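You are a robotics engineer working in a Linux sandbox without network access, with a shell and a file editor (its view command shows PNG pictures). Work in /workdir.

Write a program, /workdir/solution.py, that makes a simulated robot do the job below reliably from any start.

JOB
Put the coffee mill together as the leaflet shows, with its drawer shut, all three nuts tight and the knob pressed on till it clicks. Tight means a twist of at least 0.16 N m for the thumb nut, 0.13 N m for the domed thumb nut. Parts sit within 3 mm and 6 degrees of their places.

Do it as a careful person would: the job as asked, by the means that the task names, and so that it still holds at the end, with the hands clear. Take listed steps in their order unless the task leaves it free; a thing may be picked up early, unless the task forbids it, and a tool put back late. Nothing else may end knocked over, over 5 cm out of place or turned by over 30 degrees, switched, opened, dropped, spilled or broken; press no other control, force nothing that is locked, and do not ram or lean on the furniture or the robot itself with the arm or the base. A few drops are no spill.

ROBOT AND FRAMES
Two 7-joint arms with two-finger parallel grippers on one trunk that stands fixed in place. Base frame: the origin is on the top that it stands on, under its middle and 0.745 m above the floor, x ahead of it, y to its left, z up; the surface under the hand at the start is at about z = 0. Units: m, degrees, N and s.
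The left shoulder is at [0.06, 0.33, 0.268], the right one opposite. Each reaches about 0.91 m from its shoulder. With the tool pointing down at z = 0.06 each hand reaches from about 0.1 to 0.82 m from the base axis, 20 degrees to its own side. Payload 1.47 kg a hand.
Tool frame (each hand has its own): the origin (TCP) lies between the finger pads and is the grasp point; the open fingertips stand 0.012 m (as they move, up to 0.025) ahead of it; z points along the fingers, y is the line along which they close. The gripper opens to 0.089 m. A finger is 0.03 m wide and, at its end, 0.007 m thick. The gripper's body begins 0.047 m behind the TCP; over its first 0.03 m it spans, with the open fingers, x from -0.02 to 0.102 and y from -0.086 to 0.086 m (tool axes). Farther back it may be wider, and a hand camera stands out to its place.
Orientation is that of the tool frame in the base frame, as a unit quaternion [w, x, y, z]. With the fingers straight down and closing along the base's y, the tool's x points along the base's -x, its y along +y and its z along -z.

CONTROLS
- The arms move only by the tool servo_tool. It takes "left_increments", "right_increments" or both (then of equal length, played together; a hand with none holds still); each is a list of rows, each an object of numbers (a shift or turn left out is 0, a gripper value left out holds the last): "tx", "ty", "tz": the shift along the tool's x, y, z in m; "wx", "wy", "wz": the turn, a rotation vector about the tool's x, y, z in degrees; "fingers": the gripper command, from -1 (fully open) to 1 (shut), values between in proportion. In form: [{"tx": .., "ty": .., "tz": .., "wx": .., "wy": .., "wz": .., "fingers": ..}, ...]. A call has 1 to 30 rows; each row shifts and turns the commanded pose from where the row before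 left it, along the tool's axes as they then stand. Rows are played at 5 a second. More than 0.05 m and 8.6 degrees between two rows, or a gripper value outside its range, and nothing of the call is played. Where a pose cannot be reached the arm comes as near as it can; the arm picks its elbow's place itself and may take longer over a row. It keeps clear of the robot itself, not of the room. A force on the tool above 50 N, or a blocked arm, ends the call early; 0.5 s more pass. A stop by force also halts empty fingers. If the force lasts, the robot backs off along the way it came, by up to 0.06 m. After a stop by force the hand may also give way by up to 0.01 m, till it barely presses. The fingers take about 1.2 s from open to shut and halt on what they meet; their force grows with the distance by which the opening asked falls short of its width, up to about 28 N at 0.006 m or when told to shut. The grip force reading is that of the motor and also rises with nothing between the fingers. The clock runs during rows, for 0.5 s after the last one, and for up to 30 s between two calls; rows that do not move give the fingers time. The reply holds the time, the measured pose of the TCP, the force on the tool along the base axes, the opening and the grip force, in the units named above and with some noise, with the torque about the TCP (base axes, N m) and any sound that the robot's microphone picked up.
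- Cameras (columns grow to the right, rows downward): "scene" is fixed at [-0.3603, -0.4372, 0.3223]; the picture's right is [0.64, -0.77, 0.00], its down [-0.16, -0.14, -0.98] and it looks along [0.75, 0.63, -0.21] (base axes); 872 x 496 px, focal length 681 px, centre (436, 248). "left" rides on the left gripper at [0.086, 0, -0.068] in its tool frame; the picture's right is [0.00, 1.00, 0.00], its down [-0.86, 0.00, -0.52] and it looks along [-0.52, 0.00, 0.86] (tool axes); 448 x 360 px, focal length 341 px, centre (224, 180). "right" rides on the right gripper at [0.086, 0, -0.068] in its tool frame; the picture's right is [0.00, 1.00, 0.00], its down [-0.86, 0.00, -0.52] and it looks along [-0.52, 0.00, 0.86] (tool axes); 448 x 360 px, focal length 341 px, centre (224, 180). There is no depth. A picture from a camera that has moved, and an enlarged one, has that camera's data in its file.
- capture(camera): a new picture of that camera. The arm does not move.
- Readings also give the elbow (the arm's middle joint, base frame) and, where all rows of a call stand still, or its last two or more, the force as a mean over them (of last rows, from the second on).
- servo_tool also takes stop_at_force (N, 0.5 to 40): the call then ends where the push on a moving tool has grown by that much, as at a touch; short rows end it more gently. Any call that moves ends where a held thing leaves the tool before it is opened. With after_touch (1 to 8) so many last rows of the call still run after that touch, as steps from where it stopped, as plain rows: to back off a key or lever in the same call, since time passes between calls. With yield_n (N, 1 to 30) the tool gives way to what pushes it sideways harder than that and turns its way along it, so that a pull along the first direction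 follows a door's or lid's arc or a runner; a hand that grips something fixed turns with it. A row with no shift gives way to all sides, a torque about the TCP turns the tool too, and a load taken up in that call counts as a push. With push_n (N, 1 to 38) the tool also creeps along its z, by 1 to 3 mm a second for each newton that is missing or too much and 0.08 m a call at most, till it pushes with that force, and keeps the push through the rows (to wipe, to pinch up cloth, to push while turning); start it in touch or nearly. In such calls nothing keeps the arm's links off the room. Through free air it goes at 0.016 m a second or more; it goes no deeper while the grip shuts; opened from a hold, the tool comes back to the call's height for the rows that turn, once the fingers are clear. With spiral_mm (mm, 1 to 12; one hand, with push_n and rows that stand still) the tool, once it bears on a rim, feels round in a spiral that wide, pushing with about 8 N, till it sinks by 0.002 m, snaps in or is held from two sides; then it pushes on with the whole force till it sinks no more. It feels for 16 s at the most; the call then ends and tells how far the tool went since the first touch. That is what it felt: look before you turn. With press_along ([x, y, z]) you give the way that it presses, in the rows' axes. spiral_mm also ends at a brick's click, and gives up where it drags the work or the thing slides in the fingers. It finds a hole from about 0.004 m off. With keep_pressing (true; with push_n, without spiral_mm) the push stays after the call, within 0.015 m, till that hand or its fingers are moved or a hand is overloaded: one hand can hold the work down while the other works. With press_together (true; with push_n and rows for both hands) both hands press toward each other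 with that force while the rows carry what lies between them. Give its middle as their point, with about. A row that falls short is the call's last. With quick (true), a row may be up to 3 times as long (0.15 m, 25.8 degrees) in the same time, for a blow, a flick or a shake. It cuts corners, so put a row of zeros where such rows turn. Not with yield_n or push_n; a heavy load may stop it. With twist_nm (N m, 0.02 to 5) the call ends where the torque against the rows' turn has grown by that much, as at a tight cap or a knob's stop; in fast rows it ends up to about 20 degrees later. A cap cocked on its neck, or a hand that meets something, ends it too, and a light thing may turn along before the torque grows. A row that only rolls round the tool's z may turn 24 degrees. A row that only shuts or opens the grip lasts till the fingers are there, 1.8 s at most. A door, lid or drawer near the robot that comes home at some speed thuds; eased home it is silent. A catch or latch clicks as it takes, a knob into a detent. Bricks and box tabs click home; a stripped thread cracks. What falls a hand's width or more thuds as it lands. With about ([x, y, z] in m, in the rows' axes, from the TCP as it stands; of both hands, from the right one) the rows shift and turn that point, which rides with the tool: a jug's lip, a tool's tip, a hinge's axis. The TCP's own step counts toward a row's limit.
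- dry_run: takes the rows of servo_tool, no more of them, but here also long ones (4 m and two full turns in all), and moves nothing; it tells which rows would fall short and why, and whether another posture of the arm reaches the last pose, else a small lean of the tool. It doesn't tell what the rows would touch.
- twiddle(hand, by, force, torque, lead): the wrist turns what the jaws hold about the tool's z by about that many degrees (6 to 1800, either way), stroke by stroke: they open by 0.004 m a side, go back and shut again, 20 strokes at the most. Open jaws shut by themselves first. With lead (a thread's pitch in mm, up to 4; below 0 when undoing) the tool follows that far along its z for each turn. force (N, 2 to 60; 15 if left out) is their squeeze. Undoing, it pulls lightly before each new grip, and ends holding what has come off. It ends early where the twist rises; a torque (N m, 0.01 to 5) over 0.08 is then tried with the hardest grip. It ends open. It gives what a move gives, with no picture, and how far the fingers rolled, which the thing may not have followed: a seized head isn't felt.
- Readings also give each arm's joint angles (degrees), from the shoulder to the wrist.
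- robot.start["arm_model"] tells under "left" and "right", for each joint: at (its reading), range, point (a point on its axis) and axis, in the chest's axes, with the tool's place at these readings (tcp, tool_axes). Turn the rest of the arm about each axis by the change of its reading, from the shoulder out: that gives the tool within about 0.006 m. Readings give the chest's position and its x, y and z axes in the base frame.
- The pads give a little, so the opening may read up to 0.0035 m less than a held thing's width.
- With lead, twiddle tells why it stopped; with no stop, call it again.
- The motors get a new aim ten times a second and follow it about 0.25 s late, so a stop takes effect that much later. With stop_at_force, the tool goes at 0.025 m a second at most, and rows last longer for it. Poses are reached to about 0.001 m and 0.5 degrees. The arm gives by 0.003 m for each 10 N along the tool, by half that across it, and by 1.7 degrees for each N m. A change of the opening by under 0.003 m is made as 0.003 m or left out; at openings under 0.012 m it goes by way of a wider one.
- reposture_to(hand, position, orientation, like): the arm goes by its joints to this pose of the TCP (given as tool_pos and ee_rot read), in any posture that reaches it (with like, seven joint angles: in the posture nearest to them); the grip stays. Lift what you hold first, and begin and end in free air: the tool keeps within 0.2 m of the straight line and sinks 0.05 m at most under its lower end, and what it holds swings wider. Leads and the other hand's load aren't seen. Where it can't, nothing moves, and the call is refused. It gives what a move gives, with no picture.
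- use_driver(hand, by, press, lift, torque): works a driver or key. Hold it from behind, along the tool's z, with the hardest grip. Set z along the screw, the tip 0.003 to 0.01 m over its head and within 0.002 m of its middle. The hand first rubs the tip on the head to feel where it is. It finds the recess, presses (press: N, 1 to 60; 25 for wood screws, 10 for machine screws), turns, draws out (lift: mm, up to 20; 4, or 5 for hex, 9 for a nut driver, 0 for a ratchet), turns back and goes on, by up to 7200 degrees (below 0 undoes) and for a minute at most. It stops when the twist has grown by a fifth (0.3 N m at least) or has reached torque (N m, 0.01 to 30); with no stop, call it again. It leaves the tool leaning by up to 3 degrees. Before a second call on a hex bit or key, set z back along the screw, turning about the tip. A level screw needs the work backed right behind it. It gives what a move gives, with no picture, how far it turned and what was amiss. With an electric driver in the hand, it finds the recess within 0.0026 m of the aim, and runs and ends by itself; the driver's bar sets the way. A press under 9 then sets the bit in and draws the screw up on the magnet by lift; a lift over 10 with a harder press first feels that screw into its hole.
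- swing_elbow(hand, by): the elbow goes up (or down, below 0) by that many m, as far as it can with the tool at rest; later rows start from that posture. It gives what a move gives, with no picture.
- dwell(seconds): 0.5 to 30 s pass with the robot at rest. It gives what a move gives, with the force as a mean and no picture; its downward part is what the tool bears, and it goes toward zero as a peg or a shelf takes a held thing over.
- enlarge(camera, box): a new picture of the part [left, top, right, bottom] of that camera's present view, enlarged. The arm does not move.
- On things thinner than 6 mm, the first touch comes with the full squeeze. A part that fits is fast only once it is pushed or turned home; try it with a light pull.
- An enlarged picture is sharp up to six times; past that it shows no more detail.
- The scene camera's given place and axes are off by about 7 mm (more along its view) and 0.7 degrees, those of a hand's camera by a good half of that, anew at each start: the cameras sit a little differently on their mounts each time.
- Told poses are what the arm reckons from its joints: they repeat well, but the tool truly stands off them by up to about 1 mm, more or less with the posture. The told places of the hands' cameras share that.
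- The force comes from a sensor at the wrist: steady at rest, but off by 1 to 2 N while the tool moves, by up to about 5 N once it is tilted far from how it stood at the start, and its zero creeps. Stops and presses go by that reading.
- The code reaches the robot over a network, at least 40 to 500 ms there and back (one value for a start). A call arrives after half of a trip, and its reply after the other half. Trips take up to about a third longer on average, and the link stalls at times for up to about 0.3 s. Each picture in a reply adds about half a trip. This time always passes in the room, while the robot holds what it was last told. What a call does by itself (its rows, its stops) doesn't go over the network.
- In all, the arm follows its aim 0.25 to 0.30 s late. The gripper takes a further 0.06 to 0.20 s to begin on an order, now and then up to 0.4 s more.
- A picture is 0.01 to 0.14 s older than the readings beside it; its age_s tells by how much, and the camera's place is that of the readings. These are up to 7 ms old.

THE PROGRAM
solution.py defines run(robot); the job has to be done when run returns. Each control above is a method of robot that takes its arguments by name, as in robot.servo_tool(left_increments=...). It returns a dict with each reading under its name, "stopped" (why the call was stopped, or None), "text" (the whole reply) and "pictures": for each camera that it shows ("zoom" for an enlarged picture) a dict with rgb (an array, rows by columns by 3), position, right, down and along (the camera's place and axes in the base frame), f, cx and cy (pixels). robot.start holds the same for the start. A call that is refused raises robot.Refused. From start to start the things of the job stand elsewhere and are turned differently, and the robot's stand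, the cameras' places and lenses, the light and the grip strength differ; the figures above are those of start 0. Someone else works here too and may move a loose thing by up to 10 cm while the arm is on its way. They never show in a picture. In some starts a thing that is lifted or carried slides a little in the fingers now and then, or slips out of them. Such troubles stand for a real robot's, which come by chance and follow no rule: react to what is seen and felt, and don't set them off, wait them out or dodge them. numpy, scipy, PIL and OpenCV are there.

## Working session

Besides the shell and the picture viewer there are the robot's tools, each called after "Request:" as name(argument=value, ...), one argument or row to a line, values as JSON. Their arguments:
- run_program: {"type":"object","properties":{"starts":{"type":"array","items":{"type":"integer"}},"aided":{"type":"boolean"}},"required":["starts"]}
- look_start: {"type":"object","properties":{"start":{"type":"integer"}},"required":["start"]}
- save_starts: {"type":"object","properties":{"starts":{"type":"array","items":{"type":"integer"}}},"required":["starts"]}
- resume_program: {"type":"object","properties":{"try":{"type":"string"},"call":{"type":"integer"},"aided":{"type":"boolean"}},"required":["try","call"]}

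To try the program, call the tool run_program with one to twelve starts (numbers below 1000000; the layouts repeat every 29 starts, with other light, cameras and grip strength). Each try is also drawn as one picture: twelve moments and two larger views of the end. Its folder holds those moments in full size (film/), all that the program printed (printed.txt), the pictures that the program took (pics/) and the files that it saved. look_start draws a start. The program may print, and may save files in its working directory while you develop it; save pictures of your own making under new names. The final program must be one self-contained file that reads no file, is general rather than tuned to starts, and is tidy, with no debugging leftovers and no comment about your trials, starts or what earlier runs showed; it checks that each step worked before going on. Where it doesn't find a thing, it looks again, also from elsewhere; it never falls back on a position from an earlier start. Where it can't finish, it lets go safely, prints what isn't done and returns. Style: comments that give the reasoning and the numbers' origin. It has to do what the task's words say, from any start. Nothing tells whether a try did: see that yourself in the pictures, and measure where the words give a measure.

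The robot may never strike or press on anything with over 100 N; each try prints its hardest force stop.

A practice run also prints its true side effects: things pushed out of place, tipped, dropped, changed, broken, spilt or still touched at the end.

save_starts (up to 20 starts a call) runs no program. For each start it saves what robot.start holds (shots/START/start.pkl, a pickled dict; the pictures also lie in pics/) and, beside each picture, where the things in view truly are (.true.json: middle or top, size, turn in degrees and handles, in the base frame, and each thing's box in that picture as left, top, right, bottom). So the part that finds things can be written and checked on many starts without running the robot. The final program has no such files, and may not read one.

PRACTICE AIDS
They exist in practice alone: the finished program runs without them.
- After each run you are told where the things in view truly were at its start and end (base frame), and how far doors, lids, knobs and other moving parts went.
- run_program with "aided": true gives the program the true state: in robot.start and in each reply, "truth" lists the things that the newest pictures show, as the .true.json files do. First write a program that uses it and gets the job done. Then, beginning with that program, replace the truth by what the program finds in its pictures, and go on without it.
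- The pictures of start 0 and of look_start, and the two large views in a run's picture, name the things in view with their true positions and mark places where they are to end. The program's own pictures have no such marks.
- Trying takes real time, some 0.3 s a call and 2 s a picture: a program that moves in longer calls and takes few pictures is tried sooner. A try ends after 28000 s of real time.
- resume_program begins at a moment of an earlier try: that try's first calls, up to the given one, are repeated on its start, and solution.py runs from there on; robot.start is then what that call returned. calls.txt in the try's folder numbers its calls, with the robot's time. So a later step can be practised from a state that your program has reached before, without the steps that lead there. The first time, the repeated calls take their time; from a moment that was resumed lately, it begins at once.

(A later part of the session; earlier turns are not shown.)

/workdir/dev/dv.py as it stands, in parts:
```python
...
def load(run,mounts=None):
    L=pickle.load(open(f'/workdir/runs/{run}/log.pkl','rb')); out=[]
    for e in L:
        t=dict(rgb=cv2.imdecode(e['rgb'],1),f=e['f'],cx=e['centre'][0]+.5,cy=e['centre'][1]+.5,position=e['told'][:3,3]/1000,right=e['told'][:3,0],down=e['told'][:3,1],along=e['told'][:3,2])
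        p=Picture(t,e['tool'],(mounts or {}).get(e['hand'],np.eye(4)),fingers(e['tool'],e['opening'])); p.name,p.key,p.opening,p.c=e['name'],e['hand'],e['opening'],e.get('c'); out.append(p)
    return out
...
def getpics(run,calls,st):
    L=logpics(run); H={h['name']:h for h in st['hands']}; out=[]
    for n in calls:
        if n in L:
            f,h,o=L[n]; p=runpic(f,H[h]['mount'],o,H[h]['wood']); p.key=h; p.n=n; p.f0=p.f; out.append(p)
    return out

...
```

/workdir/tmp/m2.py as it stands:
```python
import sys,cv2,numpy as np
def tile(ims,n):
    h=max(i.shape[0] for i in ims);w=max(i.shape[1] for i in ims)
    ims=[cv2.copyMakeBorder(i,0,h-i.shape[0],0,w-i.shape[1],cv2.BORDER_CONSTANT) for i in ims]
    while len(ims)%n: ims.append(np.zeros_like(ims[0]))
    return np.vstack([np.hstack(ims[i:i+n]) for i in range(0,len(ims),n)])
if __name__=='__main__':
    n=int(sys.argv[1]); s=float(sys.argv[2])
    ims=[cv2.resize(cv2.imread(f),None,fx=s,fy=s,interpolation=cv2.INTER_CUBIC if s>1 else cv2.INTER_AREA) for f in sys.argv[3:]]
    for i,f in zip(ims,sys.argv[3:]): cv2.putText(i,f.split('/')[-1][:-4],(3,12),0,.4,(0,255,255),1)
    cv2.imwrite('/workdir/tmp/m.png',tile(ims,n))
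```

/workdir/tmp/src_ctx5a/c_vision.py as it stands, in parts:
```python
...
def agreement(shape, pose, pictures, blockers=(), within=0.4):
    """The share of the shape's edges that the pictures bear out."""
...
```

View /workdir/tmp/m.png

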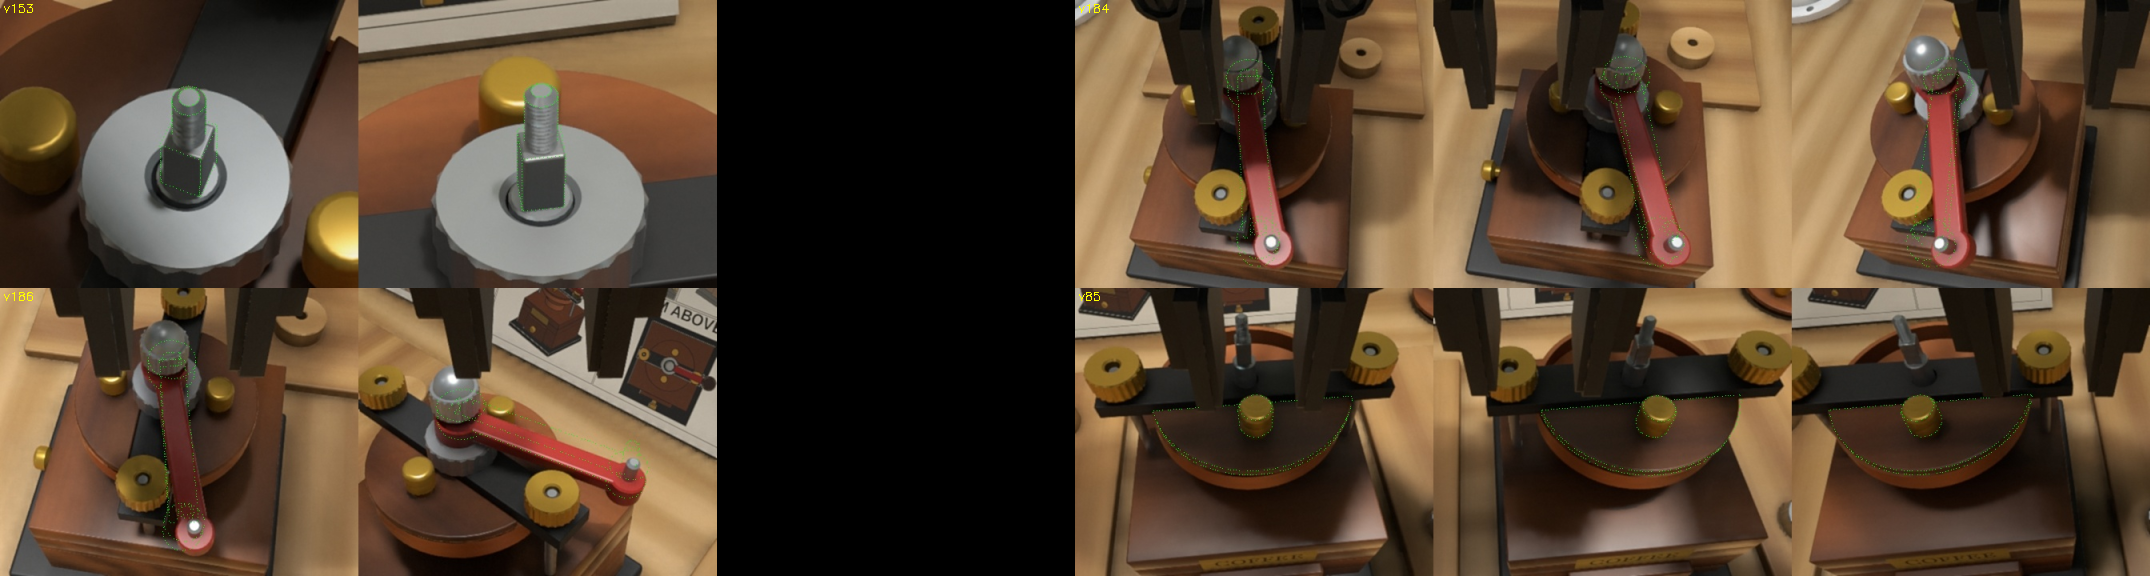

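```bash
cd /workdir && cat > tmp/t9.py <<'E'
import sys; sys.path.insert(0,'/workdir/dev')
from dv import *
st=pickle.load(open('runs/023_start7/state_s6.pkl','rb'))
P=[x[0] for x in st['parts']]; C=st['case']
for name,calls in (('bridge on',range(468,481)),('nut1 hover',range(504,516)),('nut1 done',range(550,561)),('nut2 hover',range(585,600)),('nut2 done',range(628,645)),('lid hover',range(667,679))):
    Q=getpics('023',calls,st)
    c=fit(CASE,C,Q,slack=(5,5,2,.1,.1,3))
    out=[]
    for sh,T in ((BRIDGE,P[4]),(HOPPER,P[3])):
        bl=[(BRIDGE,P[4])] if sh is HOPPER else []
        T=fit(sh,T,Q,(2,1.2,.8,.6,.4),slack=(3,3,3,3,3,3),blockers=bl); L=inv(c)@T
        out+=[L[:3,3],L[:3,2]*57.3,round(agreement(sh,T,Q),2)]
    print(name,len(Q),*out)
E
python3 tmp/t9.py; grep -E '^#(49[0-9]|50[0-3]) ' runs/023_start7/printed.txt; python3 tmp/m2.py 4 1 runs/023_start7/v{47,48,51,52,177,178,181,182}.jpg
```

```text
bridge on 6 [  0.65  -0.2  121.83] [-1.55  0.08 57.28] 0.73 [-0.19 -1.11 80.23] [-0.   -0.18 57.3 ] 0.62
nut1 hover 6 [  0.75   0.21 122.46] [-1.02 -0.12 57.29] 0.73 [-0.08 -0.52 80.47] [-0.05 -0.3  57.3 ] 0.6
nut1 done 6 [  0.73  -0.94 122.42] [-0.19 -0.91 57.29] 0.65 [-0.05 -0.98 80.53] [ 0.07 -1.06 57.29] 0.57
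nut2 hover 7 [  0.84  -0.97 122.75] [-1.28 -1.04 57.28] 0.72 [-0.05 -0.57 80.6 ] [ 0.04 -1.09 57.29] 0.53
nut2 done 10 [  0.75  -0.45 122.16] [ 0.51 -0.88 57.29] 0.6 [-0.15 -1.32 80.51] [ 0.16 -0.07 57.3 ] 0.55
lid hover 6 [ -0.18  -0.19 121.86] [ 1.22  0.   57.29] 0.55 [ 0.07 -0.77 80.54] [ 0.05 -0.83 57.29] 0.53
#493 before pick 0.87 [-0.1 -0.5  0.8] 0.0 [v46]
#498 gripped False 23.2 23.2 [0.2 0.1 0.1] 
#499 in hand 0.91 [-0.1 -0.1  0. ] [-0.1  0.6 -0. ] [v47]
#503 in hand 0.93 [-1.3 -0.1  0.3] [-0.   0.5 -0. ] [v48]
```

View /workdir/tmp/m.png

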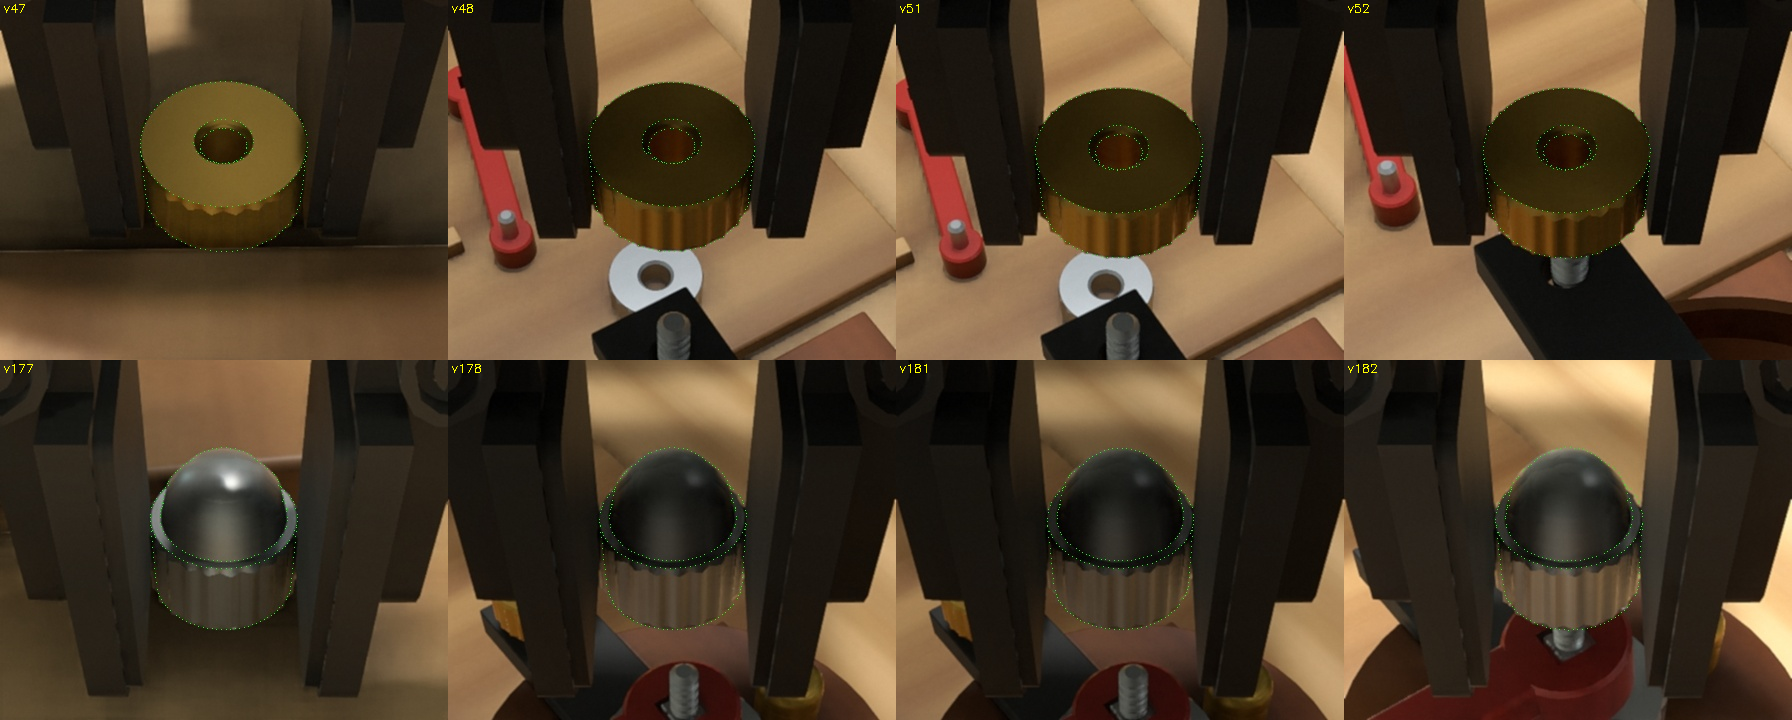

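```bash
cd /workdir && ls && wc -l src/*.py dev/dv.py
```

```text
dev
pics
runs
shots
solution.py
src
start0
tmp
   254 src/a_geom.py
   118 src/b_parts.py
   290 src/c_vision.py
   213 src/d_hand.py
   271 src/e_find.py
   166 src/f_grip.py
   362 src/g_work.py
   349 src/h_job.py
   159 dev/dv.py
  2182 total
```

```bash
cd /workdir && cat src/h_job.py
```

```text
# ---------------------------------------------------------------------------------------------
# The job.
# ---------------------------------------------------------------------------------------------
CRANK_HEADING = -90.0  # in the mill's frame: along the bridge, to the right as seen from the drawer
TRIES = 12             # for each part; setting it down to take it anew counts as one


class Job(Bench):
    def __init__(self, robot):
        super().__init__(robot)
        self.drawer, self.spindle, *_, self.crank, self.dome, self.knob = self.scene.parts
        self.finishes = {DRAWER: self.shut_drawer, NUT: self.tighten_nut, DOME: self.tighten_dome, KNOB: self.press_knob}

    def seat_for(self, part):
        """The heights follow from the parts' sizes.  Each way begins clear above all that the part goes over."""
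        case, shape = self.scene.case, part.shape
        taken = [other.due for other in self.scene.mill[1:] if other.shape is shape]

        def lowered(base, places, high, low, rest=0.0):
            return Seat(base, places, [(0, 0, high), (0, 0, low)], rest)

        if shape is DRAWER:
            # It is let go while the fingers on its sides are still clear of the case.
            return Seat(case, [shift(-CASE_HALF - 48.5, 0, PLINTH_TOP)], [(-53, 0, 20), (-53, 0, 1.2), (0, 0, 1.2)])
        if shape is SPINDLE:
            return lowered(case, any_way_round(shift(z=52.6)), 45, 17)
        if shape is RING:
            return lowered(case, any_way_round(shift(z=66.3)), 108, 28)
        if shape is HOPPER:
            return lowered(case, any_way_round(shift(z=CASE_TOP)), 95, 18)
        if shape is BRIDGE:
            return lowered(case, [shift(z=122) @ turn(Z, spin) for spin in (0, 180)], 55, 23)
        if shape is NUT:
            posts = [y for y in (-POST_Y, POST_Y) if not any(y * due[1, 3] > 0 for due in taken)]
            return lowered(case, [place for y in posts for place in any_way_round(shift(0, y, 130))], 38, 10, 6.0)
        if shape is LID:
            # It has 1 mm of play toward the bridge and 2.5 mm toward the hopper's rim.
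            sides = [spin for spin in (0, 180) if not any(turn(Z, spin)[0, 0] * due[0, 0] > 0 for due in taken)]
            return lowered(case, [turn(Z, spin) @ shift(0.6, 0, 114.8) for spin in sides], 45, 19)
        if shape is WHEEL:
            return lowered(self.spindle, any_way_round(shift(z=77.4)), 50, 38)
        if shape is CRANK:
            return lowered(self.spindle, [shift(z=89.6) @ turn(Z, spin) for spin in (0, 90, 180, 270)], 38, 26)
        if shape is DOME:
            return lowered(self.spindle, any_way_round(shift(z=100.6)), 28, 10, 5.0)
        return lowered(self.crank, any_way_round(shift(CRANK_ARM, 0, 11)), 33, 13, 3.0)

    # ---- bringing a part to its seat ----

    def keep_off(self):
        """Nothing is set down where the drawer has yet to pass."""
        if self.drawer.due is not None:
            return []
        seat = self.seat_for(self.drawer)
        return [(DRAWER, seat.pose(0, step)) for step in seat.way]

    def carry(self, part, seat, plan):
        hand = plan.hand
        if not hand.part:
            self.pick(part, plan)
        try:
            self.hover(hand, seat, plan.index)
        except Setback:
            part.failures.append((hand, seat.pose(plan.index) @ plan.grip))
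            raise
        (self.slide_in if len(seat.way) > 2 else self.lower)(hand, seat, plan.index)
        self.let_go(hand)
        part.failures = []

    def bring(self, part):
        """Puts the part on the mill, or else does what makes that possible next time."""
        if part is self.crank and not any(hand.part for hand in self.hands):
            self.measure_square()
        seat = self.seat_for(part)
        # An awkward grip, or one that has failed twice, is worse than setting the part down to take it anew.
        plan = len(part.failures) < 2 and best_plan(self.scene, self.hands, part, seat, 6.0)
        if not plan and not part.shifted:
            aside, moving = self.resting_plan(part, self.keep_off())
            if moving and self.is_clear(part, seat):
                trace("setting down", aside.pose(moving.index)[:3, 3], tilt_of(aside.pose(moving.index)))
                self.carry(part, aside, moving)
                part.shifted = tilt_of(part.pose) < 20
                return
        plan = plan or best_plan(self.scene, self.hands, part, seat)
        if not plan:
            return self.make_room(part, seat)
        trace("to seat", part.name, round(plan.cost, 1), "tilt", round(angle((seat.pose(plan.index) @ plan.grip)[:3, 2], -Z)))
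        part.shifted = False
        self.carry(part, seat, plan)
        part.due = inv(self.scene.case.pose) @ seat.base.pose @ seat.places[plan.index]

    def in_the_way(self, part, seat):
        sweep = seat.sweep(0, part.shape.skin[:700], 8) + 50 * Z
        loose = [other for other in self.scene.parts if other.pose is not None and other.due is None and other is not part]
        return [other for other in loose if gap(sweep, [(other.shape, shift(z=50) @ other.pose)]) < 18]

    def is_clear(self, part, seat):
        return not self.in_the_way(part, seat)

    def make_room(self, part, seat):
        """Sets aside what lies in the way to the seat, or else the part's nearest neighbour."""
        loose = [other for other in self.scene.parts if other.pose is not None and other.due is None and other is not part]
        near = sorted((o for o in loose if norm(o.middle - part.middle) < 130), key=lambda o: norm(o.middle - part.middle))
        held = [hand.part for hand in self.hands if hand.part]
        for other in held or self.in_the_way(part, seat) + near:
            aside, moving = self.resting_plan(other, self.keep_off() + [(part.shape, part.pose)] * (other is not part))
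            if moving:
                trace("making room", other.name, aside.pose(moving.index)[:3, 3])
                return self.carry(other, aside, moving)
        part.lose()
        raise Setback(f"no way was found to handle the {part.name}")

    def slide_in(self, hand, seat, index):
        """The drawer has 1.5 mm of headroom, so its height is found by setting its end on the plinth."""
        before, inward = seat.pose(index, seat.way[1]) @ inv(hand.hold), seat.base.pose[:3, 0]
        hand.align(shift(z=5) @ before)
        hand.feel(shift(z=-5) @ before, 2.5, 1.0)
        trace("plinth", (hand.pose - before)[:3, 3], hand.read("wrist_force"))
        start = shift(z=hand.pose[2, 3] + 1.0 - before[2, 3]) @ before
        end = shift(-seat.way[1][0, 3] * inward) @ start
        hand.align(start)
        hand.feel(end, 4.0)
        trace("slid", (hand.pose - end)[:3, 3], hand.read("wrist_force"))
        if (end - hand.pose)[:3, 3] @ inward > 8:
            hand.part.failures.append((hand, end))
            hand.move(start, 5.0)
            raise Setback("the drawer doesn't go in")
        hand.feel(shift(z=-4) @ hand.pose, 2.5, 1.0)

    def measure_square(self):
        """Finds out how the square on the spindle is turned."""
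        spindle, blockers = self.spindle, self.scene.blockers(self.spindle)
        pictures = self.look_closer(apply(spindle.pose, SQUARE.middle), 14, blockers=blockers)
        poses = [fit(SQUARE, spindle.pose @ turn(Z, spin), pictures, (2, 1.2, 0.8, 0.5, 0.3, 0.2), (2, 2, 2, 0.1, 0.1, 20), blockers)
                 for spin in range(0, 90, 10)]
        spindle.pose = max(poses, key=lambda pose: agreement(SQUARE, pose, pictures, blockers, 0.2))
        trace("square", [(round(heading(p[:, 0]) % 90), round(agreement(SQUARE, p, pictures, blockers, 0.2), 2)) for p in poses], show=(pictures, [(SQUARE, spindle.pose)]))

    # ---- work with an empty hand ----

    def best_way(self, ways, opening, touched, hands=None, also=()):
        """Of several ways (lists of tool poses) for an empty hand the best, as its cost, the hand and the way."""
        solids, points = self.scene.solids(*touched) + list(also), hull(round(opening))
        options = [(max(map(hand.strain, way)), hand, way) for way in ways for hand in hands or self.hands]
        best = (np.inf, None, None)
        for cost, hand, way in sorted(options, key=lambda option: option[0]):
            if cost < best[0]:
                sweep = np.vstack([apply(p, points) for a, b in zip(way, way[1:]) for p in between(a, b, 10)])
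                cost += tightness(gap(sweep, solids, 5))
                if cost < best[0] and all(hand.plain_posture(pose) is not None for pose in way):
                    best = cost, hand, way
        return best

    def begin(self, ways, opening, touched, hands=None):
        """Brings a hand to the start of the best of the ways."""
        _, hand, way = self.best_way(ways, opening, touched, hands)
        if not hand:
            raise Setback(f"no hand can get at the {touched[0].name}")
        if not hands:
            self.park(self.other(hand))
        hand.open_to(opening)
        self.travel(hand, way[0])
        return hand, way

    def shut_drawer(self, drawer):
        """Pushes on the drawer's knob with the edge of the shut fingers."""
        case = self.scene.case
        drawer.due = shift(-CASE_HALF, 0, PLINTH_TOP)
        out, inward = -CASE_HALF - (inv(case.pose) @ drawer.pose)[0, 3], case.pose[:3, 0]
        knob = case.pose @ drawer.due @ shift(-23.8, 0, 21.4)
        ways = []
        for lean, spin in itertools.product((0, -15, -30), (0, 180)):
            tool = knob @ turn(Y, lean) @ shift(-16) @ turn(Z, spin) @ DOWN @ shift(z=(-3 if lean else 8) - tip_ahead(0))
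            ways.append([shift(along * inward) @ tool for along in (-out - 10, 2.0)])
        hand, (_, end) = self.begin(ways, 0, [drawer])
        hand.feel(end, 10.0)
        trace("pushed", hand.name, hand.pose[:3, 3] - end[:3, 3], hand.read("wrist_force"))
        drawer.pose = shift(min(0.0, (hand.pose - end)[:3, 3] @ inward + 2.0) * inward) @ case.pose @ drawer.due
        hand.move(shift(-8 * inward) @ hand.pose, step=8.0)
        hand.move(shift(-10 * inward + 70 * Z) @ hand.pose)
        hand.open_to(FULL_OPEN)
        return None

    def turning_ways(self, nut):
        """The fingers come down to the foot of the knurl, and turn by up to 120 degrees either way."""
        site = nut.sites[0]
        grip = shift(nut.pose[:3, 3]) @ site.pose @ shift(z=site.band / 2 + (1.0 if nut.shape is NUT else -1.5) - tip_ahead(site.width))
        return [[tool @ shift(z=-STAND_OFF), tool, tool @ turn(Z, 120), tool, tool @ turn(Z, -120)] for tool in any_way_round(grip)]

    def tighten(self, nut, pitch, torque, hands=None):
        width = nut.sites[0].width
        hand, way = self.begin(self.turning_ways(nut), width + 13, [nut], hands)
        pictures, = self.look_sideways(hand, [(nut.middle, 22)])
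        sure, pose = self.measure(nut, pictures, (3, 3, 3, 4, 4, 0.01))
        trace("before turning", round(sure, 2), (inv(self.scene.case.pose @ nut.due) @ pose)[:3, 3], round(tilt_of(pose), 1), show=(pictures, [(nut.shape, pose)]))
        tool = shift(apply(pose, nut.shape.middle) - nut.middle) @ way[1]
        nut.pose = pose
        hand.move(tool @ shift(z=-STAND_OFF), step=15.0)
        hand.feel(tool, 5.0, 5.0)
        hand.align(tool)
        to_go = (pose - self.scene.case.pose @ nut.due)[2, 3]
        turns = to_go / pitch + 2.5
        tight = False
        while turns > 0 and not tight:
            by = min(turns, 2)
            reply = hand.call("twiddle", hand=hand.name, by=max(6.0, 360.0 * by), lead=pitch, torque=torque)
            turns -= by
            tight = bool(reply["stopped"])
            trace("twiddle", reply["stopped"], (hand.pose - tool)[:3, 3], round(hand.roll(hand.pose)), hand.opening, hand.read("wrist_force"), [l for l in reply["text"].split("truth")[0].split("\n") if not l.startswith(("left", "right", "chest"))], truth_of(nut.name))
        nut.pose = shift(z=(hand.pose - tool)[2, 3]) @ nut.pose
        hand.move(hand.pose @ shift(z=-STAND_OFF), step=12.0)
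        if not tight:
            raise Setback(f"the {nut.name} didn't get tight")
        return hand

    def tighten_nut(self, nut):
        return self.tighten(nut, 1.0, 0.22)

    def crank_turned(self, to):
        """The crank's pose if it is turned to that heading in the mill's frame."""
        now = heading((inv(self.scene.case.pose) @ self.crank.pose)[:, 0])
        return self.crank.pose @ turn(Z, to - now)

    def point_crank(self, to):
        """Turns the crank with the fingers loosely astride its arm."""
        crank = self.crank
        by = rotvec(inv(crank.pose) @ self.crank_turned(to))[2]
        if abs(by) < 1.2:
            return
        ways = []
        for spin, total in itertools.product((0, 180), (by, by - np.copysign(360, by))):
            # The fingers have 1.2 mm of play each side, which is 1.2 degrees at their outer edges.
            arc = np.linspace(0, total + np.copysign(1.2, total), int(abs(total) / 8) + 2)
            fork = shift(41, 0, 4.2) @ turn(Z, spin) @ DOWN @ shift(z=-tip_ahead(14))
            ways.append([crank.pose @ fork @ shift(z=-STAND_OFF), *(crank.pose @ turn(Z, t) @ fork for t in arc)])
        hand, way = self.begin(ways, 20, [crank, self.knob])
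        hand.feel(way[1], 5.0, 5.0)
        hand.open_to(14)
        reply = hand.servo(rows_along([hand.pose, *way[1:]]) + [{}, {}], stop_at_force=8.0)
        trace("crank turned", by, reply["stopped"], truth_of("crank"))
        turned = hand.pose @ inv(way[-1]) @ self.crank_turned(to)
        if self.knob.due is not None:
            self.knob.pose = turned @ inv(crank.pose) @ self.knob.pose
        crank.pose = turned
        hand.open_to(20)
        hand.move(hand.pose @ shift(z=-STAND_OFF), step=12.0)
        self.inspect(crank, hand)

    def holding_ways(self, crank_pose):
        """The fingers come in along the crank and stand astride its end, low enough for the other hand to turn."""
        tools = [crank_pose @ shift(CRANK_ARM, 0, 7) @ turn(Y, lean) @ DOWN @ shift(z=9 - tip_ahead(20)) for lean in (65, 78)]
        return [[tool @ shift(z=-30), tool] for tool in tools]

    def tighten_dome(self, dome):
        """The spindle would turn along with the nut, so the other hand stops the crank."""
        options = []
        ways = self.turning_ways(dome)
        swept = [(PALM, way[1]) for way in ways[::2]]
        now = heading((inv(self.scene.case.pose) @ self.crank.pose)[:, 0])
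        for hand in self.hands:
            turning = self.best_way(ways, 34, [dome], [self.other(hand)])[0]
            for to in (now, *(CRANK_HEADING + np.arange(0, 360, 30))):
                pose = self.crank_turned(to)
                if hand.side * pose[1, 0] > 0.2 and turning < np.inf:
                    cost = self.best_way(self.holding_ways(pose), 20, [self.crank], [hand], swept)[0]
                    options.append((turning + cost + 0.5 * (to != now) + abs(wrap(to - CRANK_HEADING)) / 90, to, hand))
        cost, to, holder = min(options, key=lambda option: option[0], default=(np.inf, 0, None))
        trace("holding", [(round(c, 1), round(t), h.name) for c, t, h in options])
        if cost == np.inf:
            raise Setback("no hand can hold the crank")
        self.point_crank(to)
        self.park(self.other(holder))
        _, (start, end) = self.begin(self.holding_ways(self.crank.pose), 26, [self.crank], [holder])
        holder.align(start)
        holder.feel(end, 5.0, 5.0)
        holder.open_to(18.5)
        try:
            return self.tighten(dome, 0.8, 0.19, [self.other(holder)])
        finally:
            holder.open_to(26)
            holder.move(holder.pose @ shift(z=-50), step=12.0)
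            self.park(holder)

    def press_knob(self, knob):
        """Presses with the shut fingers, harder and harder, till it clicks."""
        top = shift(knob.pose[:3, 3]) @ shift(z=KNOB.high[2]) @ DOWN @ shift(z=PAD_END - tip_ahead(0))
        hand, (_, end) = self.begin([[tool @ shift(z=-15), tool @ shift(z=4)] for tool in any_way_round(top)], 0, [knob])
        hand.feel(end, 3.0, 2.0)
        trace("on knob", (hand.pose - top)[:3, 3], truth_of("knob"))
        for force in (12.0, 22.0, 30.0, 38.0):
            reply = hand.servo([{}] * 10, push_n=force)
            trace("pressed", force, reply["stopped"], (hand.pose - top)[:3, 3], hand.read("wrist_force"), [l for l in reply["text"].split("truth")[0].split("\n") if not l.startswith(("left", "right", "chest"))], truth_of("knob"))
            clicked = "click" in reply["text"]
            if clicked:
                break
        hand.move(end @ shift(z=-STAND_OFF), step=8.0)
        hand.open_to(FULL_OPEN)
        knob.pose = self.crank.pose @ shift(CRANK_ARM, 0, 11)
        if not clicked:
            raise Setback("the knob didn't click")
        return hand

    # ---- checking ----

    def misfit(self, part):
        """How far the part is from its place: the shift of its middle in the mill's frame, and the angle."""
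        pose, due, middle = inv(self.scene.case.pose) @ part.pose, part.due, part.shape.middle
        if part in (self.crank, self.knob):
            due = turn(Z, heading(apply(pose, middle)) - heading(apply(due, middle))) @ due
        return apply(pose, middle) - apply(due, middle), apart(pose, due)[1] if part.shape.period else tilt_of(pose)

    def inspect(self, part, hand=None):
        """Makes sure by pictures that the part sits in its place.  Before it is taken off, a second look is taken."""
        radius = part.shape.radius + 10
        for near in ([True] if hand else []) + [False]:
            if near:
                pictures = self.look_at_mill(hand, part.middle, radius)
            else:
                point = apply(part.pose, (-10, 0, 25)) if part is self.drawer else part.middle
                both = self.look_closer(point, (radius, 130), hand, self.scene.blockers(part))
                self.measure_case(both[1::2])
                pictures = both[::2]
            sure, part.pose = self.measure(part, pictures, (3, 3, 3, 4, 4, 4))
            off, turned = self.misfit(part)
            trace("inspect", part.name, round(sure, 2), off, round(turned, 1), truth_of(part.name), show=(pictures, [(part.shape, part.pose)]))
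            if sure > 0.4 and norm(off) < 2.5 and turned < 4.5:
                return
        if sure <= 0.4:
            part.lose()
        elif part.shape not in self.finishes or norm(off[1:] if part is self.drawer else off[:2]) > 3:
            part.due = None
        raise Setback(f"the {part.name} doesn't sit right")

    def fit_part(self, part):
        for _ in range(TRIES):
            try:
                if part.pose is None:
                    self.look_for(part, self.scene.case.middle if part.missed_at is None else part.missed_at)
                if part.due is None:
                    self.bring(part)
                if part.due is not None:
                    hand = min(self.hands, key=lambda hand: norm(hand.pose[:3, 3] - part.middle))
                    self.inspect(part, self.finishes[part.shape](part) if part.shape in self.finishes else hand)
                    if part is self.dome or part is self.knob:
                        self.point_crank(CRANK_HEADING)
                    return True
            except Setback as setback:
                print(f"{setback}: trying again")
        return False
```

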